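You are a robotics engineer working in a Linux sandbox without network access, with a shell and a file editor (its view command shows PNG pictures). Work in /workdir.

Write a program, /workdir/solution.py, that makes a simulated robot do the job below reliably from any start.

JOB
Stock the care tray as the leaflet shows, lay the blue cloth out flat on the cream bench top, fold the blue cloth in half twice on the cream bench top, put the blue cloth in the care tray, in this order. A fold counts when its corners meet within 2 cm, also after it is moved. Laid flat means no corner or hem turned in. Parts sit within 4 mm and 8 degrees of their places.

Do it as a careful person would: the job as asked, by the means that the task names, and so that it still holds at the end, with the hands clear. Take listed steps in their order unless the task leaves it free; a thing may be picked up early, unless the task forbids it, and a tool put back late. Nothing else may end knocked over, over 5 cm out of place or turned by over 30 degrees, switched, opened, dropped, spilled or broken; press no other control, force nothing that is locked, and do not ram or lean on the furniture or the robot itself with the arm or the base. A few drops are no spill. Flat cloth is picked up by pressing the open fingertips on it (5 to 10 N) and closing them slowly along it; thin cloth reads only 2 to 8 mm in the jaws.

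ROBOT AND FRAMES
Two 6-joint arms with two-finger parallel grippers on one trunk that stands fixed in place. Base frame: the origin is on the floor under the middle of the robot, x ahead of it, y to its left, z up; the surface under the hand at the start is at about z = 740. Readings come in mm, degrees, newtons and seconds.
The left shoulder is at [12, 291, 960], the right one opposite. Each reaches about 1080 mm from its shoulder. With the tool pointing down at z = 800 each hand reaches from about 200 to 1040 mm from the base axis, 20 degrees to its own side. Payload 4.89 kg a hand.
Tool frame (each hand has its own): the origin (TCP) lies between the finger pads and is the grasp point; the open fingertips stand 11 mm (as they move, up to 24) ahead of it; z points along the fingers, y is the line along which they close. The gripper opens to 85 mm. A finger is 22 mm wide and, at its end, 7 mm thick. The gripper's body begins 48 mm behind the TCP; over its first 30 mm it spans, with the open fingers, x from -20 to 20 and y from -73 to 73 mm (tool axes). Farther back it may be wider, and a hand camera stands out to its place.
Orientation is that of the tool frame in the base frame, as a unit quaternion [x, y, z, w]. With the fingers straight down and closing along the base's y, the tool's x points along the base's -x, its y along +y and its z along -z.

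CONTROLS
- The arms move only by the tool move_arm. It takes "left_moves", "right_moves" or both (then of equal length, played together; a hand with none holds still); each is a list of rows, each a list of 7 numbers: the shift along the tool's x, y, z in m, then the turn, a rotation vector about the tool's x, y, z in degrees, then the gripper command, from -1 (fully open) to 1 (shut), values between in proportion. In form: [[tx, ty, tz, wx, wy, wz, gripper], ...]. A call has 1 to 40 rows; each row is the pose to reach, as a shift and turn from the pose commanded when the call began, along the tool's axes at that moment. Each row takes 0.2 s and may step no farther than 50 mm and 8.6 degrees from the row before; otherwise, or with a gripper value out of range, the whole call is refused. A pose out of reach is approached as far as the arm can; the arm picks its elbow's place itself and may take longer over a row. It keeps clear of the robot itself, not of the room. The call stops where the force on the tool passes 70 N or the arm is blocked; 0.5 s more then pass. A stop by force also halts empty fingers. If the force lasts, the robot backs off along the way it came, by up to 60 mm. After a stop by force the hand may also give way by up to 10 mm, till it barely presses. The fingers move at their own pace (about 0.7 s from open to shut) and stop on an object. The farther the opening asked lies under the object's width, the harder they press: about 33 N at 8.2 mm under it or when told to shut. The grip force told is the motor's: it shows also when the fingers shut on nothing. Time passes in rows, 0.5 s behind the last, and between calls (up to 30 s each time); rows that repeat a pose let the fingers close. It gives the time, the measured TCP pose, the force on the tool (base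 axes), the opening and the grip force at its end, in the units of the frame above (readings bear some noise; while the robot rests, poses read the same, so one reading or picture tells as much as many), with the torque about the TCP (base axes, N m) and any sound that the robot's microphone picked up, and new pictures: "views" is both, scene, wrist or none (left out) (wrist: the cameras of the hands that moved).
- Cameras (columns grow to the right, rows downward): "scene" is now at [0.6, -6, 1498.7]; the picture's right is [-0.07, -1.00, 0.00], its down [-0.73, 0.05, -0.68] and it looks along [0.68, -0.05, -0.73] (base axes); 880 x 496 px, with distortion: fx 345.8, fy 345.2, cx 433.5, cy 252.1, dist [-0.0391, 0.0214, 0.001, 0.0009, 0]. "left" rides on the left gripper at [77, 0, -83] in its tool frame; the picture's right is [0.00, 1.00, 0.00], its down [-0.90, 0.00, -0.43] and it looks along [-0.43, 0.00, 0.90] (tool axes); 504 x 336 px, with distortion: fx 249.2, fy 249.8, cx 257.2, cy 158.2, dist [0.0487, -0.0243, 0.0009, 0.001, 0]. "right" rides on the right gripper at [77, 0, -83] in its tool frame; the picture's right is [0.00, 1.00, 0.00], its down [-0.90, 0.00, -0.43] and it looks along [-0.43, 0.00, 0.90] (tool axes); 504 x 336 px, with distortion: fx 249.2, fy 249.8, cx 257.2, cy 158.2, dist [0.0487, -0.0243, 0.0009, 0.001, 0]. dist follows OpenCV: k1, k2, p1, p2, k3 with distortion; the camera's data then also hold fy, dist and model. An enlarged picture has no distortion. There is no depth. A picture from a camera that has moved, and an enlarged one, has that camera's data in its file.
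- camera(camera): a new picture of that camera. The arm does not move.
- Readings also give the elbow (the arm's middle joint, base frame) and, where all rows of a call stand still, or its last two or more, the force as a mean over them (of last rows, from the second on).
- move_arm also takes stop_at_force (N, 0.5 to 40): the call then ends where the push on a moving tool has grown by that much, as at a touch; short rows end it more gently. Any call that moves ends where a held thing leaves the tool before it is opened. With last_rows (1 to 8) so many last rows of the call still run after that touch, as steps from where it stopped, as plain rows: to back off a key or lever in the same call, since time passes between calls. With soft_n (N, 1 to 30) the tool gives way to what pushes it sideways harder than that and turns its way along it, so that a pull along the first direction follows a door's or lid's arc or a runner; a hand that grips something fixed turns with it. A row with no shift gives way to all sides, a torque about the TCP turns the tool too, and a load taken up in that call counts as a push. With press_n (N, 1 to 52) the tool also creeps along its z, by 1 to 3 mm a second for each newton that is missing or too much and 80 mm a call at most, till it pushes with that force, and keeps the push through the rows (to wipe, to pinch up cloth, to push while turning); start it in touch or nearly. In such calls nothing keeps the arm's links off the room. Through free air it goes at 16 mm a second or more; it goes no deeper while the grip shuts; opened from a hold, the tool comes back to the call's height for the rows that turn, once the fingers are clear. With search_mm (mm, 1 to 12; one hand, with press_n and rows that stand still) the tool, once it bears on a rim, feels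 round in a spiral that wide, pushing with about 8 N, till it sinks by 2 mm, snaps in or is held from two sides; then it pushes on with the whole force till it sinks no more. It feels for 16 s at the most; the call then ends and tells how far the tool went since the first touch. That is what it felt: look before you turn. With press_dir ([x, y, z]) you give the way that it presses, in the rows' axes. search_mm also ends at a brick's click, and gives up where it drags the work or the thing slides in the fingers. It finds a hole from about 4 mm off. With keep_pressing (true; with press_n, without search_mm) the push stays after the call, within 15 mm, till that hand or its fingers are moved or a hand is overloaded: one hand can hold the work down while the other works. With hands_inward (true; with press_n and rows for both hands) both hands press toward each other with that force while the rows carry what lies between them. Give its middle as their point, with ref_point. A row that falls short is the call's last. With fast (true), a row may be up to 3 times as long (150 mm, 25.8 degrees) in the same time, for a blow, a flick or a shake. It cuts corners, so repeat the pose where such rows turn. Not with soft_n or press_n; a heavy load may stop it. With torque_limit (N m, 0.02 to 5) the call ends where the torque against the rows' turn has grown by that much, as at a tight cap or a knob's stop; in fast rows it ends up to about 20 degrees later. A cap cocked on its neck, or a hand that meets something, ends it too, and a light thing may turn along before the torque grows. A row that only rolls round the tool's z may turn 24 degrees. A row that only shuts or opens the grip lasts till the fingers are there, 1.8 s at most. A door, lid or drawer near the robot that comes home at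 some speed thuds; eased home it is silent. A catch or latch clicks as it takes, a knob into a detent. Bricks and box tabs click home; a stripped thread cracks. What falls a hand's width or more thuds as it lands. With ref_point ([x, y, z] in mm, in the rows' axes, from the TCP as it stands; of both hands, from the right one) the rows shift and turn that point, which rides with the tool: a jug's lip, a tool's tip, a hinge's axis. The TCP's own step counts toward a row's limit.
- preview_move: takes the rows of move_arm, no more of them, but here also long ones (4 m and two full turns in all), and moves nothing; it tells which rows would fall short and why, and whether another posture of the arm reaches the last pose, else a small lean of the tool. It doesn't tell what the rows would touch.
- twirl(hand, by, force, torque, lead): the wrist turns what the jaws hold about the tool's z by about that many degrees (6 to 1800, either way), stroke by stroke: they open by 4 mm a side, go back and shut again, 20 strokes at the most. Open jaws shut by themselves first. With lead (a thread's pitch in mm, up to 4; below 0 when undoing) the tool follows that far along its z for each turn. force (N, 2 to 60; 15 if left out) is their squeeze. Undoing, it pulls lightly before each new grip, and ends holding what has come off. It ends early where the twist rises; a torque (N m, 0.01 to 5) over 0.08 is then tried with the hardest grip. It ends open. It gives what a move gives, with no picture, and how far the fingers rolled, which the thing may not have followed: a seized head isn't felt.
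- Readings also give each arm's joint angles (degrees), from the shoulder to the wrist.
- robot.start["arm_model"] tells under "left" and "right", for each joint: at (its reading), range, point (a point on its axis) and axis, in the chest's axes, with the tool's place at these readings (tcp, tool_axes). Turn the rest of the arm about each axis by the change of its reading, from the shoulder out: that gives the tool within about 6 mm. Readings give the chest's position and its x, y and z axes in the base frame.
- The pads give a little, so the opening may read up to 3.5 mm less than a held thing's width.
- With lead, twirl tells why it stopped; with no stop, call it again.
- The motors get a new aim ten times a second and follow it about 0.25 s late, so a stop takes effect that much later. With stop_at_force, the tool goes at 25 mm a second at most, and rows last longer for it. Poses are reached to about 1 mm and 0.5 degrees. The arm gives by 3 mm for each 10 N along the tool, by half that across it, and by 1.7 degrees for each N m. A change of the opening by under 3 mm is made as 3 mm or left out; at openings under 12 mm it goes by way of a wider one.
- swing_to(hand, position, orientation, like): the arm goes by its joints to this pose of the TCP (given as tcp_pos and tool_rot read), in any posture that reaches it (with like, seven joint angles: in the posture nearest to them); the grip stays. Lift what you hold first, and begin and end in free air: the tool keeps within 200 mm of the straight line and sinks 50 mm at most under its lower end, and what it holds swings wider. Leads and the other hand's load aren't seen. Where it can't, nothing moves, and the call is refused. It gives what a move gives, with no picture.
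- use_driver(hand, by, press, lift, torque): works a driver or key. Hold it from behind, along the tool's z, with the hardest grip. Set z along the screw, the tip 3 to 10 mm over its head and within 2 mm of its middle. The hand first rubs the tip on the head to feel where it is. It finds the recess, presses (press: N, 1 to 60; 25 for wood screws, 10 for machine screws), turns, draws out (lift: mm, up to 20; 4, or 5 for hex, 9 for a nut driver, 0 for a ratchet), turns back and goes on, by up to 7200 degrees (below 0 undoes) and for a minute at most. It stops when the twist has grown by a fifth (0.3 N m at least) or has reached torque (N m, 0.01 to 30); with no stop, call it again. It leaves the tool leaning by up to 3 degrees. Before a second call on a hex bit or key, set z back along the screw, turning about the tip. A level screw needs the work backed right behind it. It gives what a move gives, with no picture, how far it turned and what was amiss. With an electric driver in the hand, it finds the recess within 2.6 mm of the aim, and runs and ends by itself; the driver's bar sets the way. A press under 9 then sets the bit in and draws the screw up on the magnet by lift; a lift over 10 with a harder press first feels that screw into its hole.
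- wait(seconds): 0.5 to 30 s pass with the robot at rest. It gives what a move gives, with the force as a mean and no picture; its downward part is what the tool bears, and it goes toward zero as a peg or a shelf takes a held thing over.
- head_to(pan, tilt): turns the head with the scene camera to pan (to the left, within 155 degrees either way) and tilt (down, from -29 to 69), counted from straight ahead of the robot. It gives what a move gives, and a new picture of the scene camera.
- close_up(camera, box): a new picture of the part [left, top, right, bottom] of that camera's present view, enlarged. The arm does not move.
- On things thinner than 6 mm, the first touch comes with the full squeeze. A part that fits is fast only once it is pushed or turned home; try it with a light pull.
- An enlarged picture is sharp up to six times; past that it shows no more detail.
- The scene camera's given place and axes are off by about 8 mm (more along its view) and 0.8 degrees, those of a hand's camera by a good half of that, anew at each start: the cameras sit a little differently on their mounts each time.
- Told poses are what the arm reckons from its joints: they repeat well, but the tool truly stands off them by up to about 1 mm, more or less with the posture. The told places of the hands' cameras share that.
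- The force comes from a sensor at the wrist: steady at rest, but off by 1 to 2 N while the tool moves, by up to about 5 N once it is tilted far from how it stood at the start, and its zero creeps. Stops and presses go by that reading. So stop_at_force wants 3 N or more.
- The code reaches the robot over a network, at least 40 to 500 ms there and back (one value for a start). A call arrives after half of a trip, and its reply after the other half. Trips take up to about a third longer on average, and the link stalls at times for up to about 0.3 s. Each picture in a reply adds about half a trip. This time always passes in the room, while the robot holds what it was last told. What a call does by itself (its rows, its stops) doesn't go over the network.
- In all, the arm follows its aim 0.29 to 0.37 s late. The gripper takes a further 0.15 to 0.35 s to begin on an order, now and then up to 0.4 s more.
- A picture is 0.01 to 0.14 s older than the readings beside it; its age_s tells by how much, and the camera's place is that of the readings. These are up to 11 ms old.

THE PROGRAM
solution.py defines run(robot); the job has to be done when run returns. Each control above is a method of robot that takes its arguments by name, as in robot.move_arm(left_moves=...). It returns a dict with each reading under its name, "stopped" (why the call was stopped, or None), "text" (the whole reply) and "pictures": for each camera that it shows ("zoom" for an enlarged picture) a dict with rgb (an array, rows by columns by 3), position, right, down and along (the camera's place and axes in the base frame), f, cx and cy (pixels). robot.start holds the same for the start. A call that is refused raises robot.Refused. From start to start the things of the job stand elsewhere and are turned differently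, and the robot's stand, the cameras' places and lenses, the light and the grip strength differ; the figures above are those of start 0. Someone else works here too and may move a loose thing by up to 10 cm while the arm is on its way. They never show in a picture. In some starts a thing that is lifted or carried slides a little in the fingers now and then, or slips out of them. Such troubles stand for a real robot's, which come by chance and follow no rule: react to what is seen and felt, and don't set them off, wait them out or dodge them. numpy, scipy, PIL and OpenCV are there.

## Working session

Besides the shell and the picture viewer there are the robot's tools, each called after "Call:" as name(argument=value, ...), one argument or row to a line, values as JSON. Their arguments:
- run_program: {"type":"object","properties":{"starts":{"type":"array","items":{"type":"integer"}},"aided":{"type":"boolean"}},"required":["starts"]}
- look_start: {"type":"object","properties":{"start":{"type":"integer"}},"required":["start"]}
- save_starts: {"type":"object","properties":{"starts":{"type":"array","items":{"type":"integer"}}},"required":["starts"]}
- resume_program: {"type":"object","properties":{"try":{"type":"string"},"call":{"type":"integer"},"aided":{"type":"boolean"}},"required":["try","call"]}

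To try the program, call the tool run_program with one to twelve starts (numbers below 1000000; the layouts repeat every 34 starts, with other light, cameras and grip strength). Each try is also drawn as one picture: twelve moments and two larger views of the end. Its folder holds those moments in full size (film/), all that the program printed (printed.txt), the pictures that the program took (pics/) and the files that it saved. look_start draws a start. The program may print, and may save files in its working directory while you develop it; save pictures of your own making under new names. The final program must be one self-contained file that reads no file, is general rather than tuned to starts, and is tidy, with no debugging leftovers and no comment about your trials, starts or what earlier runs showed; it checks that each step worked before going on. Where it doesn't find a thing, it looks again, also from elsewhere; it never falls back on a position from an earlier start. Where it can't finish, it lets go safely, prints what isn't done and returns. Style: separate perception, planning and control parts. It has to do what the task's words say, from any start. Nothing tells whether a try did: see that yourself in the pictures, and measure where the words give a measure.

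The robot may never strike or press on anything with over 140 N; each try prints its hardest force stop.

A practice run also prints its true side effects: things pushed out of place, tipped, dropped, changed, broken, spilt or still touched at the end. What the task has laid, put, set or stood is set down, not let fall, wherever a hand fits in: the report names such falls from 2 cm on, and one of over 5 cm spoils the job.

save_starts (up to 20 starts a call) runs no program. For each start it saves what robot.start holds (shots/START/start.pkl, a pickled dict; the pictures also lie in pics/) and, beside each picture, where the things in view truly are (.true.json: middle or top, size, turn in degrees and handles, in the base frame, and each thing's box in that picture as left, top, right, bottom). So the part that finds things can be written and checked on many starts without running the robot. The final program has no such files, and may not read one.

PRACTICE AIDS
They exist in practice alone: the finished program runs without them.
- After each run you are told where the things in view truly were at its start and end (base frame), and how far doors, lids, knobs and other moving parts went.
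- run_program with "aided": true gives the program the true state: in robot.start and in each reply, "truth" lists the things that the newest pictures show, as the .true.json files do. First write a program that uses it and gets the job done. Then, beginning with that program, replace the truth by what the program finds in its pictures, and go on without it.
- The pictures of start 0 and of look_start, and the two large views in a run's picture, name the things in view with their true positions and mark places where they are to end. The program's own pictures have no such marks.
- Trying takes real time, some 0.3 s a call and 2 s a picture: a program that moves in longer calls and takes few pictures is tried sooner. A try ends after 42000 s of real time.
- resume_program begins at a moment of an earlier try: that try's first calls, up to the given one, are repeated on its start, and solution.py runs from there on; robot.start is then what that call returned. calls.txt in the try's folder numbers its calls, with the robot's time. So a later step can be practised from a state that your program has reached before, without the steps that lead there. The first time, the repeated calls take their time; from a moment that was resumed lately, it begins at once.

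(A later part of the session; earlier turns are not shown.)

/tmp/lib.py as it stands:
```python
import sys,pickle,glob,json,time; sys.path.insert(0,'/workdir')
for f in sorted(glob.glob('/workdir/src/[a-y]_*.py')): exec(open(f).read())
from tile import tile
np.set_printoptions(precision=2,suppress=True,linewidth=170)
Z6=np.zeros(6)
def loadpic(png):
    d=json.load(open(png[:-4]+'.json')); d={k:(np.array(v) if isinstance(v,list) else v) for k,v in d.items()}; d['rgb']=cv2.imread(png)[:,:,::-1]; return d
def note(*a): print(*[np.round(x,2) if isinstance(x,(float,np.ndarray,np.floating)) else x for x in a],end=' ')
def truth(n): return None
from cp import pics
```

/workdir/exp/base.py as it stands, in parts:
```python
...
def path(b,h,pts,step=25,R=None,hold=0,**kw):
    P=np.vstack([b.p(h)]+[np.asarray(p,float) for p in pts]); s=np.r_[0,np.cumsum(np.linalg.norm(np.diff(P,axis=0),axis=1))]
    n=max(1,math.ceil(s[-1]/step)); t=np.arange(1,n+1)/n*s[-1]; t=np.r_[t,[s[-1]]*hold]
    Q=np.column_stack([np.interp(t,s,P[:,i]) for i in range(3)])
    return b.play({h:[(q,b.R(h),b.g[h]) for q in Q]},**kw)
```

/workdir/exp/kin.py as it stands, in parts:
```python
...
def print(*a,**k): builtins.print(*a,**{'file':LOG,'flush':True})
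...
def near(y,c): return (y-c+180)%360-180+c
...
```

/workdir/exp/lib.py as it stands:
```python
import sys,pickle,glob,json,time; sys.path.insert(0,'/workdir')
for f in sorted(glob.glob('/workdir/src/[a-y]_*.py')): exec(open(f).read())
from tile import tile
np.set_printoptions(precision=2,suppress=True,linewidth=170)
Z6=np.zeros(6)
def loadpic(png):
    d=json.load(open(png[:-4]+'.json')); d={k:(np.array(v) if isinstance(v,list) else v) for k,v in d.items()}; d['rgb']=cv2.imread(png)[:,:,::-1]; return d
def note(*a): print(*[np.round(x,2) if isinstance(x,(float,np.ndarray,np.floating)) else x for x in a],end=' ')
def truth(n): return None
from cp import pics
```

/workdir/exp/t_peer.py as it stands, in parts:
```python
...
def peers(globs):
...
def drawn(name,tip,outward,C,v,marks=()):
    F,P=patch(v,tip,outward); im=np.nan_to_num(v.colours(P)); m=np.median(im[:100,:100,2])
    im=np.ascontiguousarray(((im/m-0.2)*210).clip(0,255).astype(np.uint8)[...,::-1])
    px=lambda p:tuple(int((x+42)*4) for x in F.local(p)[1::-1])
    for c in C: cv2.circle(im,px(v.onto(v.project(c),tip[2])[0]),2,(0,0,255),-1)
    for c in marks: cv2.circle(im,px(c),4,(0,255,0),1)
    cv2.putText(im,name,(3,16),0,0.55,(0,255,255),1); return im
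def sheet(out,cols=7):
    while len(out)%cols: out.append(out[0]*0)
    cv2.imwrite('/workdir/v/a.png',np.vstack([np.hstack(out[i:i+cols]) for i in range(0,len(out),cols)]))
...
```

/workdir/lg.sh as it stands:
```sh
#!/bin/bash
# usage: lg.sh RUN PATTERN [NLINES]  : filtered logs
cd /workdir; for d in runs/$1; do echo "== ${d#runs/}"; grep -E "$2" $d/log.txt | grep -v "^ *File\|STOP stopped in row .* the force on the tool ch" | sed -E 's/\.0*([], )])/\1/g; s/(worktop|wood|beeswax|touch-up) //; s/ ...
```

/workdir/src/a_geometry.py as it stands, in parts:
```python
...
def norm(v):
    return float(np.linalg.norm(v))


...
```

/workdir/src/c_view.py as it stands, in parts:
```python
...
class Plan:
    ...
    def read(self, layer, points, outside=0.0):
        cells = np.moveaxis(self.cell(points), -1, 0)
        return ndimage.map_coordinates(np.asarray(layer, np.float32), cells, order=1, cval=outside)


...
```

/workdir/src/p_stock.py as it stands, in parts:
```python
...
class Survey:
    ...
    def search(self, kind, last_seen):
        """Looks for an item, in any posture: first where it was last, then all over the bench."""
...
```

Call:
run_program(
  starts=[112,85,100,109,104,114,115,116,117,118,119,120],
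  aided=true,
)

```text
start 112: the program ran to its end; ended at 1285 s after 691 calls; force stops 0; side effects: none; picture: runs/095_start112/film.png
truly, at the start (base frame, mm): care tray middle [647.0, -115.0, 760.0], turned -86.0 degrees; worktop oil bottle middle [798.0, -370.0, 793.0], turned -179.0 degrees; wood soap bottle middle [849.0, -128.0, 789.0], turned 134.0 degrees; beeswax jar middle [635.0, -391.0, 766.0], turned -161.0 degrees; touch-up stick middle [869.0, -188.0, 775.0], turned -147.0 degrees; touch-up pen middle [809.0, -35.0, 776.0], turned -96.0 degrees; blue cloth middle [681.0, 215.0, 757.0], its own corners [[636.0, 325.0, 741.0], [649.0, 232.0, 746.0], [786.0, 138.0, 741.0], [610.0, 160.0, 741.0]], 25% lying open; cream bench top top [880.0, 50.0, 740.0], turned -90.0 degrees; care tray top [644.0, -70.0, 746.0], turned -86.0 degrees
truly, at the end (base frame, mm): care tray middle [647.0, -115.0, 760.0], turned -86.0 degrees; worktop oil bottle middle [731.0, -215.0, 799.0], turned -85.0 degrees; wood soap bottle middle [681.0, -218.0, 795.0], turned -85.0 degrees; beeswax jar middle [624.0, -222.0, 772.0], turned -86.0 degrees; touch-up stick middle [565.0, -200.0, 781.0], turned -177.0 degrees; touch-up pen middle [569.0, -251.0, 782.0], turned -76.0 degrees; blue cloth middle [638.0, -71.0, 749.0], its own corners [[570.0, -145.0, 748.0], [574.0, -146.0, 747.0], [573.0, -141.0, 749.0], [588.0, -137.0, 749.0]], 27% lying open; cream bench top top [880.0, 50.0, 740.0], turned -90.0 degrees; care tray top [644.0, -70.0, 746.0], turned -86.0 degrees
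Stopped: 'Outline' object has no attribute 'corner_spread'. Not done: put it in the tray.

start 85: the program ran to its end; ended at 1321 s after 683 calls; force stops 0; side effects: none; picture: runs/095_start85/film.png
truly, at the start (base frame, mm): care tray middle [711.0, -68.0, 760.0], turned -96.0 degrees; worktop oil bottle middle [886.0, -84.0, 793.0], turned 92.0 degrees; wood soap bottle middle [936.0, -363.0, 789.0], turned -163.0 degrees; beeswax jar middle [611.0, -400.0, 766.0], turned -79.0 degrees; touch-up stick middle [806.0, -286.0, 775.0], turned -104.0 degrees; touch-up pen middle [911.0, -40.0, 776.0], turned -90.0 degrees; blue cloth middle [773.0, 264.0, 757.0], its own corners [[754.0, 379.0, 741.0], [772.0, 283.0, 741.0], [868.0, 176.0, 741.0], [698.0, 277.0, 741.0]], 27% lying open; cream bench top top [930.0, 100.0, 740.0], turned -90.0 degrees; care tray top [715.0, -22.0, 746.0], turned -96.0 degrees
truly, at the end (base frame, mm): care tray middle [710.0, -68.0, 760.0], turned -96.0 degrees; worktop oil bottle middle [776.0, -180.0, 799.0], turned -96.0 degrees; wood soap bottle middle [725.0, -174.0, 795.0], turned -92.0 degrees; beeswax jar middle [668.0, -169.0, 772.0], turned -97.0 degrees; touch-up stick middle [615.0, -137.0, 781.0], turned -134.0 degrees; touch-up pen middle [610.0, -189.0, 782.0], turned -168.0 degrees; blue cloth middle [692.0, 317.0, 741.0], its own corners [[831.0, 474.0, 745.0], [554.0, 437.0, 756.0], [555.0, 156.0, 742.0], [849.0, 183.0, 742.0]], 99% lying open; cream bench top top [930.0, 100.0, 740.0], turned -90.0 degrees; care tray top [715.0, -22.0, 746.0], turned -96.0 degrees
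Stopped: practice time cap. Not done: lay the cloth out flat; fold it in half; fold it in half again; put it in the tray.

start 100: the program ran to its end; ended at 1328 s after 645 calls; force stops 0; side effects: none; picture: runs/095_start100/film.png
truly, at the start (base frame, mm): care tray middle [630.0, -138.0, 760.0], turned -86.0 degrees; worktop oil bottle middle [671.0, -550.0, 793.0], turned -157.0 degrees; wood soap bottle middle [791.0, -14.0, 789.0], turned -64.0 degrees; beeswax jar middle [724.0, -435.0, 766.0], turned 83.0 degrees; touch-up stick middle [826.0, -207.0, 775.0], turned -151.0 degrees; touch-up pen middle [893.0, -1.0, 776.0], turned -56.0 degrees; blue cloth middle [710.0, 195.0, 757.0], its own corners [[683.0, 303.0, 741.0], [684.0, 194.0, 741.0], [807.0, 80.0, 746.0], [646.0, 237.0, 743.0]], 25% lying open; cream bench top top [880.0, 0.0, 740.0], turned -90.0 degrees; care tray top [627.0, -92.0, 746.0], turned -86.0 degrees
truly, at the end (base frame, mm): care tray middle [630.0, -138.0, 760.0], turned -86.0 degrees; worktop oil bottle middle [713.0, -236.0, 799.0], turned -88.0 degrees; wood soap bottle middle [661.0, -241.0, 795.0], turned -89.0 degrees; beeswax jar middle [605.0, -244.0, 772.0], turned -86.0 degrees; touch-up stick middle [548.0, -222.0, 781.0], turned -76.0 degrees; touch-up pen middle [551.0, -274.0, 782.0], turned -136.0 degrees; blue cloth middle [622.0, -86.0, 750.0], its own corners [[553.0, -155.0, 750.0], [557.0, -160.0, 759.0], [559.0, -170.0, 749.0], [555.0, -149.0, 751.0]], 27% lying open; cream bench top top [880.0, 0.0, 740.0], turned -90.0 degrees; care tray top [627.0, -92.0, 746.0], turned -86.0 degrees
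Stopped: practice time cap. Not done: put it in the tray.

start 109: the program ran to its end; ended at 915 s after 575 calls; force stops 0; side effects: none; picture: runs/095_start109/film.png
truly, at the start (base frame, mm): care tray middle [670.0, -243.0, 760.0], turned -86.0 degrees; worktop oil bottle middle [684.0, -525.0, 793.0], turned 28.0 degrees; wood soap bottle middle [839.0, -501.0, 789.0], turned 20.0 degrees; beeswax jar middle [864.0, -422.0, 766.0], turned 20.0 degrees; touch-up stick middle [657.0, -444.0, 775.0], turned 122.0 degrees; touch-up pen middle [848.0, -135.0, 776.0], turned -67.0 degrees; blue cloth middle [777.0, 97.0, 757.0], its own corners [[780.0, 212.0, 741.0], [757.0, 107.0, 741.0], [841.0, -45.0, 754.0], [719.0, 149.0, 745.0]], 27% lying open; cream bench top top [930.0, -100.0, 740.0], turned -90.0 degrees; care tray top [667.0, -197.0, 746.0], turned -86.0 degrees
truly, at the end (base frame, mm): care tray middle [670.0, -243.0, 760.0], turned -86.0 degrees; worktop oil bottle middle [755.0, -343.0, 799.0], turned -86.0 degrees; wood soap bottle middle [704.0, -346.0, 795.0], turned -83.0 degrees; beeswax jar middle [645.0, -350.0, 772.0], turned -85.0 degrees; touch-up stick middle [588.0, -328.0, 781.0], turned 102.0 degrees; touch-up pen middle [592.0, -379.0, 782.0], turned -37.0 degrees; blue cloth middle [666.0, -195.0, 749.0], its own corners [[601.0, -267.0, 756.0], [607.0, -274.0, 751.0], [605.0, -272.0, 751.0], [603.0, -274.0, 752.0]], 26% lying open; cream bench top top [930.0, -100.0, 740.0], turned -90.0 degrees; care tray top [667.0, -197.0, 746.0], turned -86.0 degrees
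Stopped: 'Outline' object has no attribute 'corner_spread'. Not done: put it in the tray.

start 104: the program ran to its end; ended at 775 s after 457 calls; force stops 0; side effects: none; picture: runs/095_start104/film.png
truly, at the start (base frame, mm): care tray middle [654.0, -105.0, 760.0], turned -93.0 degrees; worktop oil bottle middle [717.0, -393.0, 793.0], turned -23.0 degrees; wood soap bottle middle [629.0, -412.0, 789.0], turned -64.0 degrees; beeswax jar middle [867.0, -240.0, 766.0], turned -28.0 degrees; touch-up stick middle [845.0, 21.0, 775.0], turned -83.0 degrees; touch-up pen middle [809.0, 86.0, 776.0], turned -92.0 degrees; blue cloth middle [702.0, 305.0, 757.0], its own corners [[629.0, 402.0, 741.0], [664.0, 311.0, 743.0], [813.0, 267.0, 741.0], [689.0, 310.0, 780.0]], 19% lying open; cream bench top top [880.0, 100.0, 740.0], turned -90.0 degrees; care tray top [657.0, -59.0, 746.0], turned -93.0 degrees
truly, at the end (base frame, mm): care tray middle [654.0, -105.0, 760.0], turned -93.0 degrees; worktop oil bottle middle [728.0, -213.0, 799.0], turned -92.0 degrees; wood soap bottle middle [674.0, -211.0, 795.0], turned -93.0 degrees; beeswax jar middle [619.0, -208.0, 772.0], turned -92.0 degrees; touch-up stick middle [563.0, -179.0, 781.0], turned -103.0 degrees; touch-up pen middle [561.0, -232.0, 782.0], turned 178.0 degrees; blue cloth middle [648.0, -58.0, 749.0], its own corners [[579.0, -132.0, 750.0], [581.0, -121.0, 759.0], [576.0, -126.0, 750.0], [574.0, -123.0, 750.0]], 27% lying open; cream bench top top [880.0, 100.0, 740.0], turned -90.0 degrees; care tray top [657.0, -59.0, 746.0], turned -93.0 degrees
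Stopped: 'Outline' object has no attribute 'corner_spread'. Not done: put it in the tray.

start 114: the program ran to its end; ended at 892 s after 548 calls; force stops 0; side effects: none; picture: runs/095_start114/film.png
truly, at the start (base frame, mm): care tray middle [716.0, -210.0, 760.0], turned -100.0 degrees; worktop oil bottle middle [566.0, -492.0, 793.0], turned 49.0 degrees; wood soap bottle middle [714.0, -458.0, 789.0], turned -42.0 degrees; beeswax jar middle [818.0, -490.0, 766.0], turned 66.0 degrees; touch-up stick middle [884.0, -255.0, 775.0], turned 49.0 degrees; touch-up pen middle [889.0, -192.0, 776.0], turned -90.0 degrees; blue cloth middle [691.0, 133.0, 760.0], its own corners [[640.0, 230.0, 745.0], [685.0, 139.0, 741.0], [811.0, 82.0, 741.0], [640.0, 160.0, 781.0]], 19% lying open; cream bench top top [930.0, -50.0, 740.0], turned -90.0 degrees; care tray top [724.0, -165.0, 746.0], turned -100.0 degrees
truly, at the end (base frame, mm): care tray middle [716.0, -210.0, 760.0], turned -100.0 degrees; worktop oil bottle middle [776.0, -327.0, 799.0], turned -99.0 degrees; wood soap bottle middle [722.0, -317.0, 795.0], turned -100.0 degrees; beeswax jar middle [667.0, -308.0, 772.0], turned -100.0 degrees; touch-up stick middle [617.0, -273.0, 781.0], turned 1.0 degrees; touch-up pen middle [608.0, -324.0, 782.0], turned -69.0 degrees; blue cloth middle [717.0, -162.0, 749.0], its own corners [[639.0, -228.0, 748.0], [647.0, -218.0, 750.0], [637.0, -224.0, 747.0], [639.0, -221.0, 748.0]], 26% lying open; cream bench top top [930.0, -50.0, 740.0], turned -90.0 degrees; care tray top [724.0, -165.0, 746.0], turned -100.0 degrees
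Stopped: 'Outline' object has no attribute 'corner_spread'. Not done: put it in the tray.

start 115: the program ran to its end; ended at 791 s after 498 calls; force stops 0; side effects: none; picture: runs/095_start115/film.png
truly, at the start (base frame, mm): care tray middle [709.0, -177.0, 760.0], turned -90.0 degrees; worktop oil bottle middle [971.0, -208.0, 793.0], turned -32.0 degrees; wood soap bottle middle [912.0, -357.0, 789.0], turned 169.0 degrees; beeswax jar middle [665.0, -489.0, 766.0], turned -114.0 degrees; touch-up stick middle [894.0, -155.0, 775.0], turned 111.0 degrees; touch-up pen middle [868.0, -27.0, 776.0], turned -86.0 degrees; blue cloth middle [813.0, 200.0, 758.0], its own corners [[817.0, 321.0, 741.0], [808.0, 217.0, 741.0], [904.0, 99.0, 749.0], [750.0, 234.0, 741.0]], 26% lying open; cream bench top top [980.0, 0.0, 740.0], turned -90.0 degrees; care tray top [709.0, -131.0, 746.0], turned -90.0 degrees
truly, at the end (base frame, mm): care tray middle [709.0, -177.0, 760.0], turned -90.0 degrees; worktop oil bottle middle [787.0, -281.0, 799.0], turned -88.0 degrees; wood soap bottle middle [735.0, -281.0, 795.0], turned -90.0 degrees; beeswax jar middle [678.0, -282.0, 772.0], turned -89.0 degrees; touch-up stick middle [623.0, -256.0, 781.0], turned 71.0 degrees; touch-up pen middle [622.0, -308.0, 782.0], turned -66.0 degrees; blue cloth middle [706.0, -131.0, 749.0], its own corners [[638.0, -203.0, 753.0], [641.0, -204.0, 752.0], [634.0, -201.0, 749.0], [637.0, -203.0, 747.0]], 27% lying open; cream bench top top [980.0, 0.0, 740.0], turned -90.0 degrees; care tray top [709.0, -131.0, 746.0], turned -90.0 degrees
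Stopped: 'Outline' object has no attribute 'corner_spread'. Not done: put it in the tray.

start 116: the program ran to its end; ended at 734 s after 478 calls; force stops 0; side effects: none; picture: runs/095_start116/film.png
truly, at the start (base frame, mm): care tray middle [663.0, -263.0, 760.0], turned -96.0 degrees; worktop oil bottle middle [872.0, -542.0, 793.0], turned 33.0 degrees; wood soap bottle middle [858.0, -295.0, 789.0], turned -65.0 degrees; beeswax jar middle [880.0, -377.0, 766.0], turned -159.0 degrees; touch-up stick middle [883.0, -167.0, 775.0], turned 80.0 degrees; touch-up pen middle [844.0, -133.0, 776.0], turned -64.0 degrees; blue cloth middle [760.0, 69.0, 760.0], its own corners [[729.0, 180.0, 741.0], [771.0, 81.0, 741.0], [855.0, -23.0, 741.0], [703.0, 84.0, 775.0]], 20% lying open; cream bench top top [880.0, -100.0, 740.0], turned -90.0 degrees; care tray top [668.0, -217.0, 746.0], turned -96.0 degrees
truly, at the end (base frame, mm): care tray middle [663.0, -263.0, 760.0], turned -96.0 degrees; worktop oil bottle middle [729.0, -376.0, 799.0], turned -95.0 degrees; wood soap bottle middle [678.0, -370.0, 795.0], turned -96.0 degrees; beeswax jar middle [620.0, -364.0, 772.0], turned -95.0 degrees; touch-up stick middle [567.0, -333.0, 781.0], turned 59.0 degrees; touch-up pen middle [563.0, -383.0, 782.0], turned -44.0 degrees; blue cloth middle [660.0, -215.0, 749.0], its own corners [[585.0, -285.0, 753.0], [583.0, -271.0, 747.0], [582.0, -277.0, 747.0], [584.0, -272.0, 760.0]], 27% lying open; cream bench top top [880.0, -100.0, 740.0], turned -90.0 degrees; care tray top [668.0, -217.0, 746.0], turned -96.0 degrees
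Stopped: 'Outline' object has no attribute 'corner_spread'. Not done: put it in the tray.

start 117: the program ran to its end; ended at 870 s after 542 calls; force stops 0; side effects: none; picture: runs/095_start117/film.png
truly, at the start (base frame, mm): care tray middle [615.0, 207.0, 760.0], turned 81.0 degrees; worktop oil bottle middle [714.0, -143.0, 793.0], turned -107.0 degrees; wood soap bottle middle [710.0, -39.0, 789.0], turned 119.0 degrees; beeswax jar middle [527.0, -155.0, 766.0], turned -32.0 degrees; touch-up stick middle [818.0, 283.0, 775.0], turned -41.0 degrees; touch-up pen middle [823.0, 228.0, 776.0], turned -93.0 degrees; blue cloth middle [636.0, 548.0, 760.0], its own corners [[619.0, 661.0, 743.0], [633.0, 566.0, 741.0], [742.0, 456.0, 741.0], [592.0, 597.0, 776.0]], 19% lying open; cream bench top top [830.0, 350.0, 740.0], turned -90.0 degrees; care tray top [608.0, 161.0, 746.0], turned 81.0 degrees
truly, at the end (base frame, mm): care tray middle [615.0, 207.0, 760.0], turned 81.0 degrees; worktop oil bottle middle [554.0, 322.0, 799.0], turned 86.0 degrees; wood soap bottle middle [606.0, 315.0, 795.0], turned 80.0 degrees; beeswax jar middle [663.0, 305.0, 772.0], turned 78.0 degrees; touch-up stick middle [713.0, 272.0, 781.0], turned -31.0 degrees; touch-up pen middle [721.0, 322.0, 782.0], turned -43.0 degrees; blue cloth middle [601.0, 161.0, 749.0], its own corners [[543.0, 239.0, 747.0], [543.0, 239.0, 749.0], [545.0, 246.0, 749.0], [547.0, 243.0, 753.0]], 26% lying open; cream bench top top [830.0, 350.0, 740.0], turned -90.0 degrees; care tray top [608.0, 161.0, 746.0], turned 81.0 degrees
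Stopped: 'Outline' object has no attribute 'corner_spread'. Not done: put it in the tray.

start 118: the program ran to its end; ended at 1216 s after 618 calls; force stops 0; side effects: none; picture: runs/095_start118/film.png
truly, at the start (base frame, mm): care tray middle [685.0, -122.0, 760.0], turned -93.0 degrees; worktop oil bottle middle [910.0, -195.0, 793.0], turned 123.0 degrees; wood soap bottle middle [608.0, -414.0, 789.0], turned -29.0 degrees; beeswax jar middle [851.0, -407.0, 766.0], turned 21.0 degrees; touch-up stick middle [952.0, -28.0, 775.0], turned -70.0 degrees; touch-up pen middle [884.0, -6.0, 776.0], turned -95.0 degrees; blue cloth middle [736.0, 265.0, 758.0], its own corners [[758.0, 384.0, 743.0], [738.0, 289.0, 741.0], [772.0, 123.0, 741.0], [650.0, 301.0, 741.0]], 29% lying open; cream bench top top [930.0, 50.0, 740.0], turned -90.0 degrees; care tray top [688.0, -77.0, 746.0], turned -93.0 degrees
truly, at the end (base frame, mm): care tray middle [685.0, -122.0, 760.0], turned -93.0 degrees; worktop oil bottle middle [758.0, -231.0, 799.0], turned -95.0 degrees; wood soap bottle middle [705.0, -228.0, 795.0], turned -91.0 degrees; beeswax jar middle [648.0, -225.0, 772.0], turned -93.0 degrees; touch-up stick middle [593.0, -197.0, 781.0], turned -100.0 degrees; touch-up pen middle [592.0, -249.0, 782.0], turned -175.0 degrees; blue cloth middle [690.0, -73.0, 748.0], its own corners [[622.0, -147.0, 752.0], [624.0, -142.0, 756.0], [624.0, -149.0, 754.0], [623.0, -144.0, 753.0]], 26% lying open; cream bench top top [930.0, 50.0, 740.0], turned -90.0 degrees; care tray top [688.0, -77.0, 746.0], turned -93.0 degrees
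Stopped: 'Outline' object has no attribute 'corner_spread'. Not done: put it in the tray.

start 119: the program ran to its end; ended at 897 s after 534 calls; force stops 0; side effects: none; picture: runs/095_start119/film.png
truly, at the start (base frame, mm): care tray middle [711.0, -68.0, 760.0], turned -96.0 degrees; worktop oil bottle middle [886.0, -84.0, 793.0], turned 92.0 degrees; wood soap bottle middle [936.0, -363.0, 789.0], turned -163.0 degrees; beeswax jar middle [611.0, -400.0, 766.0], turned -79.0 degrees; touch-up stick middle [806.0, -286.0, 775.0], turned -104.0 degrees; touch-up pen middle [911.0, -40.0, 776.0], turned -90.0 degrees; blue cloth middle [773.0, 264.0, 757.0], its own corners [[754.0, 379.0, 741.0], [772.0, 283.0, 741.0], [868.0, 176.0, 741.0], [698.0, 277.0, 741.0]], 27% lying open; cream bench top top [930.0, 100.0, 740.0], turned -90.0 degrees; care tray top [715.0, -22.0, 746.0], turned -96.0 degrees
truly, at the end (base frame, mm): care tray middle [711.0, -68.0, 760.0], turned -96.0 degrees; worktop oil bottle middle [778.0, -181.0, 799.0], turned -95.0 degrees; wood soap bottle middle [725.0, -176.0, 795.0], turned -95.0 degrees; beeswax jar middle [669.0, -168.0, 772.0], turned -97.0 degrees; touch-up stick middle [616.0, -137.0, 781.0], turned -134.0 degrees; touch-up pen middle [611.0, -189.0, 782.0], turned -170.0 degrees; blue cloth middle [712.0, -21.0, 749.0], its own corners [[637.0, -87.0, 750.0], [644.0, -82.0, 753.0], [634.0, -82.0, 751.0], [635.0, -76.0, 750.0]], 27% lying open; cream bench top top [930.0, 100.0, 740.0], turned -90.0 degrees; care tray top [715.0, -22.0, 746.0], turned -96.0 degrees
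Stopped: 'Outline' object has no attribute 'corner_spread'. Not done: put it in the tray.

start 120: the program ran to its end; ended at 1318 s after 689 calls; force stops 0; side effects: none; picture: runs/095_start120/film.png
truly, at the start (base frame, mm): care tray middle [647.0, -68.0, 760.0], turned -85.0 degrees; worktop oil bottle middle [609.0, -445.0, 793.0], turned 5.0 degrees; wood soap bottle middle [810.0, -254.0, 789.0], turned 132.0 degrees; beeswax jar middle [861.0, -142.0, 766.0], turned -107.0 degrees; touch-up stick middle [934.0, 119.0, 775.0], turned 89.0 degrees; touch-up pen middle [806.0, 9.0, 776.0], turned -84.0 degrees; blue cloth middle [713.0, 307.0, 759.0], its own corners [[680.0, 427.0, 745.0], [694.0, 323.0, 741.0], [824.0, 249.0, 741.0], [650.0, 310.0, 770.0]], 20% lying open; cream bench top top [880.0, 100.0, 740.0], turned -90.0 degrees; care tray top [643.0, -23.0, 746.0], turned -85.0 degrees
truly, at the end (base frame, mm): care tray middle [647.0, -68.0, 760.0], turned -85.0 degrees; worktop oil bottle middle [733.0, -167.0, 799.0], turned -85.0 degrees; wood soap bottle middle [681.0, -170.0, 795.0], turned -85.0 degrees; beeswax jar middle [625.0, -175.0, 772.0], turned -86.0 degrees; touch-up stick middle [566.0, -155.0, 781.0], turned 59.0 degrees; touch-up pen middle [571.0, -206.0, 782.0], turned -64.0 degrees; blue cloth middle [610.0, 208.0, 742.0], its own corners [[469.0, 133.0, 743.0], [734.0, 171.0, 751.0], [755.0, 141.0, 751.0], [466.0, 141.0, 732.0]], 50% lying open; cream bench top top [880.0, 100.0, 740.0], turned -90.0 degrees; care tray top [643.0, -23.0, 746.0], turned -85.0 degrees
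Stopped: practice time cap. Not done: fold it in half again; put it in the tray.
```

```bash
cd /workdir; cat > pe.sh <<'E'
#!/bin/bash
W=90 ./lg.sh "$1" 'PEER|UNCURL|FLAT|BOTCH|DONE|NOWAY|SHORT|MEET|SCRAPE|LOST|Error' | sed -E 's/^([0-9]+) #[0-9]+ (FLAT|DONE)/\2@\1/; s/^[0-9]+ #[0-9]+ //; s/PEER0 \(([0-9]) ([-0-9]+)\) /c\1:\2>/; s/PEER([123]) \(([0-9]+) ([0-9]+)\) /P\1:\2,\3>/; s/SCRAPE.*/SCRAPE/; s/BOTCHED.{20}(.{0,14}).*/BOTCH \1/; s/ +$//' | paste -sd' ' | sed 's/== /\n/g'
E
chmod +x pe.sh; ./pe.sh '095*'
```

```text
095_start100 LOST 11.5 c3:2>1 c1:1>-4 c2:1>-5 c0:5>1 SCRAPE    MEET now ((-3 21 24) (-2 21 23) (12 20 24)) (([734,333,830] [0,-0,-1] -8) ([53    MEET goal ((-40 21 24) (-35 21 23) (-25 20 24)) (([694,337,841] [0,0,-1] -7) (    SHORT {'left': '[39.1,-4.2,-11.4]'} (left hand out of reach, approached as far c3:1>-6 c0:5>-1 c1:1>-3 c2:1>-5 FLAT@994 P1:12,18>16 P1:3,12>3 P2:18,18>15 
095_start104 c1:1>-4 c0:1>-3 c2:5>0 c3:1>-4 FLAT@483 P1:4,4>5 P1:2,12>2 P2:11,14>13 AttributeError: 'Outline' object has no attribute 'corner_spread' 
095_start109 c1:5>0 c0:1>-1 c3:2>-2 c2:7>3 SCRAPE c0:4>0 c1:5>1 c2:3>0 c3:2>-4 FLAT@651 P1:8,8>9 P1:3,6>1 P2:13,16>15 AttributeError: 'Outline' object has no attribute 'corner_spread' 
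095_start112 c3:1>-3 c2:1>-5 c0:1>-2 c1:10>5 SCRAPE c3:1>6 c1:7>1 c0:1>-2 c2:12>5 SCRAPE    MEET now ((18 14 16) (19 14 17) (24 15 17)) (([742,76,766] [0,-0,-1] -99) ([53    MEET goal ((11 14 16) (13 14 17) (21 15 17)) (([742,76,815] [0,-0,-1] -99) ([5    NOWAY right [529.6,351,766.2] [400,-520,1060]    NOWAY right [530.2,351.3,766.2] [400,-520,1060] c3:2>1 c0:2>-3 c1:3>-3 c2:14>7 SCRAPE c3:1>-3 c0:1>-4 c1:4>-2 c2:10>4 FLAT@964 P1:7,7>8 P1:6,11>9 P2:15,15>7 AttributeError: 'Outline' object has no attribute 'corner_spread' 
095_start114 LOST 23.1 c3:15>9 UNCURL True c2:1>-2 c3:9>4 c1:10>6 c0:1>-2 FLAT@603 P1:4,4>2 P1:10,10>1 P2:13,13>13 AttributeError: 'Outline' object has no attribute 'corner_spread' 
095_start115 c3:4>-2 c1:5>1 c2:2>-2 c0:6>-3 FLAT@486 P1:5,6>5 P1:8,8>9 P2:9,10>5 AttributeError: 'Outline' object has no attribute 'corner_spread' 
095_start116 c3:1>-3 c1:2>-4 c0:8>3 c2:2>-3 FLAT@468 P1:9,9>10 P1:3,16>7 P2:13,15>11 AttributeError: 'Outline' object has no attribute 'corner_spread' 
095_start117 LOST 23.9 c0:1>-4 c2:2>-3 c1:1>-9 c3:2>-2 FLAT@589 P1:4,6>5 P1:4,7>5 P2:8,9>5 AttributeError: 'Outline' object has no attribute 'corner_spread' 
095_start118 c3:1>4 c0:6>2 c1:5>2 c2:4>1 SCRAPE c3:1>-3 c0:6>2 c2:1>-4 c1:5>1 FLAT@880 P1:10,14>12 P1:4,8>1 P2:11,13>13 AttributeError: 'Outline' object has no attribute 'corner_spread' 
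095_start119 c3:17>12 UNCURL True c3:12>6 c0:2>-3 c1:3>-1 c2:10>5 FLAT@595 P1:10,11>14 P1:8,8>1 P2:12,13>8 AttributeError: 'Outline' object has no attribute 'corner_spread' 
095_start120 c1:2>1 c3:1>-3 c0:8>3 c2:12>8 UNCURL True c1:2>7 c3:1>-3 c0:9>3 c2:10>6 SCRAPE c3:1>-3 c1:1>-3 c0:6>2 c2:9>5 FLAT@1172 P1:31,32>25 P1:10,12>11 
095_start85 SCRAPE    NOWAY right [606.2,388.8,821.3] [400,-520,1060] SCRAPE    NOWAY right [577.3,405.7,812.4] [400,-520,1060] c1:15>0 c0:1>-4 c2:3>0 c3:2>-3 c1:8>3 c2:5>0 c3:2>-4 c0:6>1 SCRAPE c1:9>1 c2:3>-1 c3:2>-3 c0:5>0 SCRAPE
```

```bash
cd /workdir && sed -i 's/; note("GAP stow spread".*$//' src/q_cloth.py; W=170 ./lg.sh '095_start120' 'CLASP|clasped|PIC|down| at |scooped' | head -8; for s in 85 120 118 100 112; do W=100 ./lg.sh "095_start$s" 'FACT|SMOOTH|SCRAPE|TRAIL|SPREAD|FLAT|LOST|NOHOVER|UNCURL' 400 | sed -E 's/ #[0-9]+//; s/(SPREAD|TRAIL).*/\1/; s/(SCRAPE [0-9]+).*/\1/; s/SMOOTH [-0-9.]+ \(([0-9]) ([0-9])\).*/SM\1\2/; s/FACT ([0-9.]+) .* blunt /\1/' | cut -d' ' -f2- | paste -sd' ' | sed 's/FLAT.*//'; done
```

```text
== 095_start120
89 #72 down [0.1,-0.1,0] [0.1,0.4,0.4]
132 #105 down [0.4,0.3,0] [0.9,-0.1,0]
161 #132 down [0.3,0.2,0.3] [1,0.2,1.5]
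195 #160 down [-0.6,0.1,-0] [0.2,0,1.4]
230 #188 down [-0.9,-0.5,-0.1] [0.3,-0.3,-0.1]
1214 #641 CLASP 67.2 [[-4,305],[-18,21],[276,22],[277,312]] true [[-18,18,-2],[-6,303,-15],[277,311,9],[279,18,1]]
1229 #647 scooped (30/52 0/40)
095_start85 TRAIL TRAIL SPREAD SPREAD 0.89[12,14,3,-1] SM01 0.92[33,6,3,3] SM01 0.91[13,2,3,3] SCRAPE 13 0.92[31,3,3,2] 0.81[19,6,3,3] 0.93[22,5,3,2] SM32 0.91[6,2,-0,2] SM01 0.93[14,4,-0,1] SM32 0.87[5,15,-2,1] SM30 0.93[7,8,-0,1] SCRAPE 8 0.93[7,-1,2,9] 0.99[3,-1,2,14] SM01 1[2,-1,1,10] SM03 1[3,-1,2,11] SM01 1.01[1,-1,2,8] SM03 1[1,-1,3,10] SPREAD SPREAD 0.96[1,-0,-4,14] SM12 1[1,-0,-3,12] SM03 1[1,-1,-2,11] SM23 1.01[1,-0,-2,11] SM12 1.01[1,-1,-1,11] SCRAPE 11 1[1,-1,-2,10] 0.85[3,-1,-1,4] 1.01[2,0,-2,15] SM03 1.01[2,-0,-1,11] SM01 1.01[2,-1,-1,10] SM12 1.01[2,-1,-1,10] SM32 1.01[2,-0,-1,9] SCRAPE 8 0.99[2,-1,-1,10] 0.85[4,-0,-1,5]
095_start120 TRAIL TRAIL SPREAD SPREAD SPREAD TRAIL SPREAD SPREAD 0.78[6,1,16,-1] SPREAD SPREAD SPREAD TRAIL SPREAD SPREAD SPREAD SPREAD 0.84[-3,2,-0,1] SM10 0.95[-0,2,-2,11] SM23 0.99[-2,2,-2,15] SM03 1[0,3,-1,12] SM23 1[0,3,-2,11] UNCURL True 0.99[-0,2,-1,13] SM10 1[-0,3,-2,21] SM23 1.01[0,2,-2,23] SM03 1.01[1,3,-2,23] SM10 1[1,3,-1,24] SCRAPE 23 1[1,3,-1,23] 0.85[3,3,-0,3] 1.02[-0,4,-1,7] SM10 1.02[-0,3,-1,4] SM23 1.02[1,3,-0,3] 
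095_start118 SPREAD SPREAD SPREAD SPREAD SPREAD 0.92[-1,-2,-5,12] SM32 0.99[-1,-2,-0,24] SM01 1[-1,-0,3,22] SM21 1[2,1,1,22] SM01 1.01[-1,0,2,22] SCRAPE 22 1[2,1,1,22] 0.88[10,1,1,3] 1.02[1,1,2,6] SM32 1.02[1,2,2,4] SM01 1.02[2,2,3,4] 
095_start100 LOST 11.5 TRAIL TRAIL SPREAD SPREAD 0.94[-1,-4,27,-1] SM21 0.97[-1,-2,25,1] SM30 0.98[-1,-4,26,-0] SM10 0.99[1,3,28,-0] SM30 0.99[1,-3,24,-0] SCRAPE 24 0.98[-1,1,3,23] 0.82[2,2,2,7] 1[-0,1,3,4] SM01 1[-0,1,2,3] SM32 1.01[-0,1,2,4] SM21 1.01[-0,2,2,4] SM03 1.01[-1,1,3,4] 
095_start112 TRAIL SPREAD SPREAD 0.93[4,-2,3,9] SM21 0.99[3,-0,3,5] SM30 1[2,2,5,4] SM10 1[2,3,5,5] SM30 1[2,3,5,4] SCRAPE 4 SPREAD 0.95[6,2,18,-1] SM21 1[5,1,16,-2] SM30 0.99[5,2,21,-2] SM10 1[4,3,21,-1] SM30 1[5,3,23,-2] SCRAPE 22 0.87[29,9,5,5] 0.87[30,10,4,5] SM10 0.99[23,-2,4,3] SM03 0.98[23,-3,3,4] SCRAPE 22 0.97[22,-2,4,4] 0.84[7,-1,4,9] 1.01[5,-3,4,5] SM03 1.01[4,-1,4,3] SM12 1.02[4,-2,3,4] 
```

```bash
cd /workdir && W=200 ./lg.sh '095_start120' 'CLASP|clasped|PIC| down \[\[| at \[|scooped|SHIFT|TRUE' | awk '$1>=1172' | head -13;  W=100 ./lg.sh '095_start85' 'TRUE' | tail -14 | sed -E 's/.*\],(\[[-0-9,]*\]),\[.*\],\[.*/\1/' | paste -sd' '; python3 - <<'E'
import sys; sys.path.insert(0,'exp')
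from t_peer import *
out=[]
for name,k,tip,outward,C,ref,v,g2,g3 in peers(['095*']):
    if name in '85.1 85.5 85.9 120.1 120.4 120.5 120.8 120.10 120.13 118.1 100.1 112.1 112.5 109.1'.split(): out.append(drawn('%s k%d h%d'%(name,k,C[0,2]-740),tip,outward,C[:2 if k else 1],v))
sheet(out)
E
```

```text
== 095_start120
1185 #625 SHIFT ((0 0 [1,1,0.9]) (0 0 [2.2,1.3,0.6]))
1193 #630 TRUE 0.98 [[493,114,747],[489,400,741],[778,415,749],[789,124,741]]
1206 #636 SHIFT ((0 0 [2.7,-0.1,0.8]) (0 0 [2.2,-0.1,0.4]))
1214 #641 TRUE 0.98 [[460,116,738],[471,401,725],[754,410,749],[757,117,741]]
1214 #641 CLASP 67.2 [[-4,305],[-18,21],[276,22],[277,312]] true [[-18,18,-2],[-6,303,-15],[277,311,9],[279,18,1]]
1229 #647 scooped (30/52 0/40)
1232 #649 clasped ((1.50 1.36) (1.50 6.71)) [[-17,23,20],[1,291,-1],[267,315,8],[274,20,1]]
1237 #651 PIC 651 drift [-10,0,0] [[195,26,95],[194,300,72],[268,312,10],[273,20,1]]
1237 #652 PIC 652 drift [-3.5,2,0] [[195,26,95],[194,300,72],[268,312,10],[273,20,1]]
1240 #654 down [[254,29,33],[248,302,7],[272,312,12],[275,19,1]]
1253 #660 TRUE 0.50 [[760,126,747],[723,395,756],[749,412,750],[753,119,741]]
1253 #660 at [[282,27,7],[246,296,16],[272,313,10],[275,20,1]]
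[729,477,755] [716,542,748] [735,533,749] [730,521,749] [724,563,748] [553,437,748] [520,434,692] [551,434,756] [563,440,756] [550,440,748] [519,464,747] [533,452,749] [535,432,749] [519,435,694]
```

View /workdir/v/a.png

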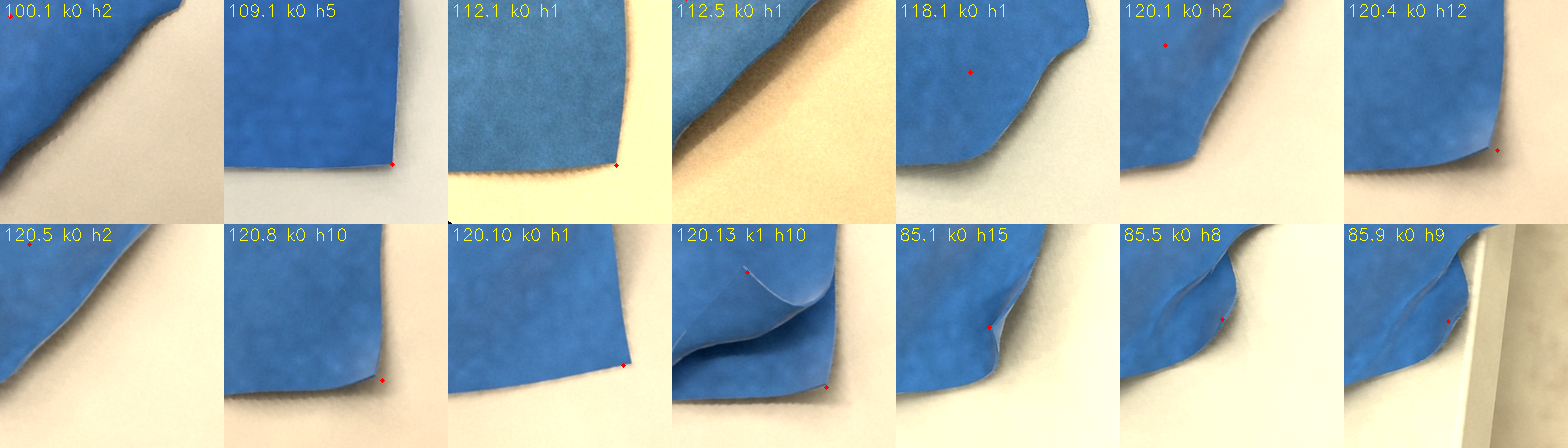

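```bash
cd /workdir && cat > exp/t_bias.py <<'E'
import sys,re,glob,numpy as np
np.set_printoptions(precision=1,suppress=True,linewidth=170)
A={0:[],1:[]}; F2=[]; R=[]
for g in sys.argv[1:]:
  for D in sorted(glob.glob('/workdir/runs/'+g)):
    L=open(D+'/log.txt').read().split('\n'); k=0
    for l in L:
        arr=lambda:np.array(eval(l[l.rindex(' [[')+1:]),float)
        if ' FLAT' in l: k=0
        if ' CLASP ' in l: B=arr()
        if ' TRUE ' in l: T=arr()
        if re.search(r'\d at \[\[',l):
            k+=1; C=arr(); near=np.argsort(B[:,0])
            if k==1:
                pairs=[]; s1=0
                for j,s in enumerate((1,-1)):
                    t=max(near[:2],key=lambda i:s*B[i,1]); b=max(near[2:],key=lambda i:s*B[i,1]); d=(C[t]-C[b])*(1,s,1); pairs.append((t,b))
                    if np.hypot(*d[:2])<24: A[j].append(np.r_[d,B[t,2],B[t,0]])
                    a=d[:2]-0.233*d[2]; s1=max(s1,np.hypot(*a) if a.min()<0 else 0)
                tops=[p[0] for p in pairs]
            else:
                mv=sorted(near[:2],key=lambda i:i not in tops); st=sorted(near[2:],key=lambda i:i in tops)
                d=C[st+mv]-C[st[0]]
                if abs(d).max()<30: F2.append(d[1:].ravel())
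        if 'GAP stow' in l and 'spread' not in l:
            Dd=T[:,None]-T[None]; R.append((round(s1),round(np.linalg.norm(Dd[...,:2],axis=2).max()),round(np.linalg.norm(Dd,axis=2).max())))
for j in A: a=np.array(A[j]); print(len(a),a.mean(0),a.std(0),np.corrcoef(a.T)[3,:3],np.corrcoef(a.T)[4,:3])
F2=np.array(F2); print(len(F2),F2.mean(0),F2.std(0)); print(sorted(R))
E
python3 exp/t_bias.py '07[567]*' '086*' '095*'
```

```text
63 [ -1.   -3.5   4.7  -6.3 -16.3] [6.4 3.4 5.2 5.9 3.9] [ 0.1  0.3 -0.7] [-0.4 -0.3  0.7]
65 [ -2.3  -0.7   7.   -5.5 -15.9] [6.7 3.2 4.8 5.8 3.3] [ 0.3  0.1 -0.6] [-0.5 -0.2  0.6]
62 [-2.5  0.6  1.4  3.4  3.2  3.5 -2.3  1.4  8.7] [4.4 5.5 1.9 5.4 5.6 3.5 5.9 6.  4.6]
[(3, 11, 11), (4, 9, 10), (4, 9, 11), (4, 11, 14), (4, 13, 13), (4, 19, 20), (4, 25, 25), (5, 4, 10), (5, 7, 8), (6, 5, 8), (6, 11, 12), (7, 7, 9), (7, 7, 14), (7, 9, 13), (7, 11, 11), (7, 11, 12), (7, 13, 14), (7, 21, 21), (7, 22, 22), (8, 8, 8), (8, 8, 11), (8, 9, 10), (8, 11, 20), (8, 13, 13), (8, 13, 15), (8, 18, 18), (9, 8, 9), (9, 9, 14), (9, 14, 15), (9, 20, 20), (10, 8, 8), (10, 9, 16), (10, 11, 11), (10, 12, 16), (10, 15, 15), (10, 15, 18), (10, 30, 31), (11, 9, 10), (12, 8, 8), (12, 10, 11), (12, 21, 21), (13, 7, 7), (13, 14, 14), (13, 16, 19), (14, 9, 15), (14, 10, 13), (14, 11, 12), (14, 12, 13), (14, 14, 14), (14, 29, 33), (15, 8, 13), (16, 9, 14), (16, 10, 13), (16, 11, 11), (17, 4, 11), (17, 18, 20), (18, 10, 16), (18, 16, 16), (18, 25, 25), (19, 14, 14), (33, 54, 55)]
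```

```bash
cd /workdir && ls && ls src && wc -l src/* && cat mk.sh && cat final.py
```

```text
cl.py
cp.py
dx.sh
ed.py
exp
f.sh
final
final.py
gp.sh
last.sh
lg.sh
mk.sh
mont.py
old
p.py
pe.sh
pics
res.sh
runs
sh.py
shots
solution.py
sp.py
src
src_086
start0
tile.py
tp.sh
tr.sh
v
xx.sh
zc.py
a_geometry.py
b_things.py
c_view.py
d_room.py
e_items.py
f_cloth.py
g_arms.py
h_grasps.py
i_cloth_plans.py
j_fold_plans.py
m_control.py
p_stock.py
q_cloth.py
r_run.py
z_debug.py
   104 src/a_geometry.py
   150 src/b_things.py
   125 src/c_view.py
   238 src/d_room.py
   211 src/e_items.py
   260 src/f_cloth.py
   235 src/g_arms.py
   143 src/h_grasps.py
   351 src/i_cloth_plans.py
   215 src/j_fold_plans.py
   124 src/m_control.py
   505 src/p_stock.py
   496 src/q_cloth.py
    34 src/r_run.py
   123 src/z_debug.py
  3314 total
#!/bin/bash
cd /workdir; cat src/[a-x]_*.py src/z_debug.py exp/$1.py > solution.py; python3 -c "exec(open('solution.py').read().replace('open(\"log.txt\"','open(\"/dev/null\"'))" && date
"""builds final/solution.py from src, without the debug lines, and checks names"""
import glob,re,ast,builtins,os,sys
s=''.join(open(f).read() for f in sorted(glob.glob('/workdir/src/[a-x]_*.py')))
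pat=re.compile(r'(?<![\w.])(note|truth|show|hang|hung|report|report_peer|bl|save_cal|own|drawn)\(')
keep=[]
for l in s.split('\n'):
    if pat.search(l):
        if not re.match(r' *(t = truth|t, known = truth|note\(|if .*: note\(|show\(|hung\(|report\(|report_peer\(|save_cal\()',l): print('?? ',l)
    else: keep.append(l)
s='\n'.join(keep); os.makedirs('/workdir/final',exist_ok=True); open('/workdir/final/solution.py','w').write(s)
tree=ast.parse(s); G={}; exec(s,G)
loads=[n.id for n in ast.walk(tree) if isinstance(n,ast.Name) and isinstance(n.ctx,ast.Load)]
attrs=[n.attr for n in ast.walk(tree) if isinstance(n,ast.Attribute) and isinstance(n.ctx,ast.Load)]
print('unused globals',[g for g in G if g not in loads and not g.startswith('__') and g!='run'])
for c in [n for n in tree.body if isinstance(n,ast.ClassDef)]:
    u=[k for k in vars(G[c.name]) if not k.startswith('__') and k not in attrs]
    u+=[n.attr for n in ast.walk(c) if isinstance(n,ast.Attribute) and isinstance(n.ctx,ast.Store) and n.attr not in attrs]
    if u: print('unused in',c.name,u)
for f in [n for n in tree.body if isinstance(n,ast.FunctionDef)]+[m for c in tree.body if isinstance(c,ast.ClassDef) for m in c.body if isinstance(m,ast.FunctionDef)]:
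    st={n.id for n in ast.walk(f) if isinstance(n,ast.Name) and isinstance(n.ctx,ast.Store)}|{a.arg for a in ast.walk(f) if isinstance(a,ast.arg)}|{n.name for n in ast.walk(f) if isinstance(n,(ast.FunctionDef,ast.ExceptHandler)) and n is not f and n.name}
    ld={n.id for n in ast.walk(f) if isinstance(n,ast.Name) and isinstance(n.ctx,ast.Load)}
    a=ld-st-set(G)-set(dir(builtins)); b=st-ld-{'_','self','cls'}
    if a or b: print(f.name,'undefined',a,'unused',b)
L=s.split('\n'); print(len(L),'lines; over 130:',sum(len(l)>130 for l in L))
if 'use' in sys.argv: open('/workdir/solution.py','w').write(s)
```

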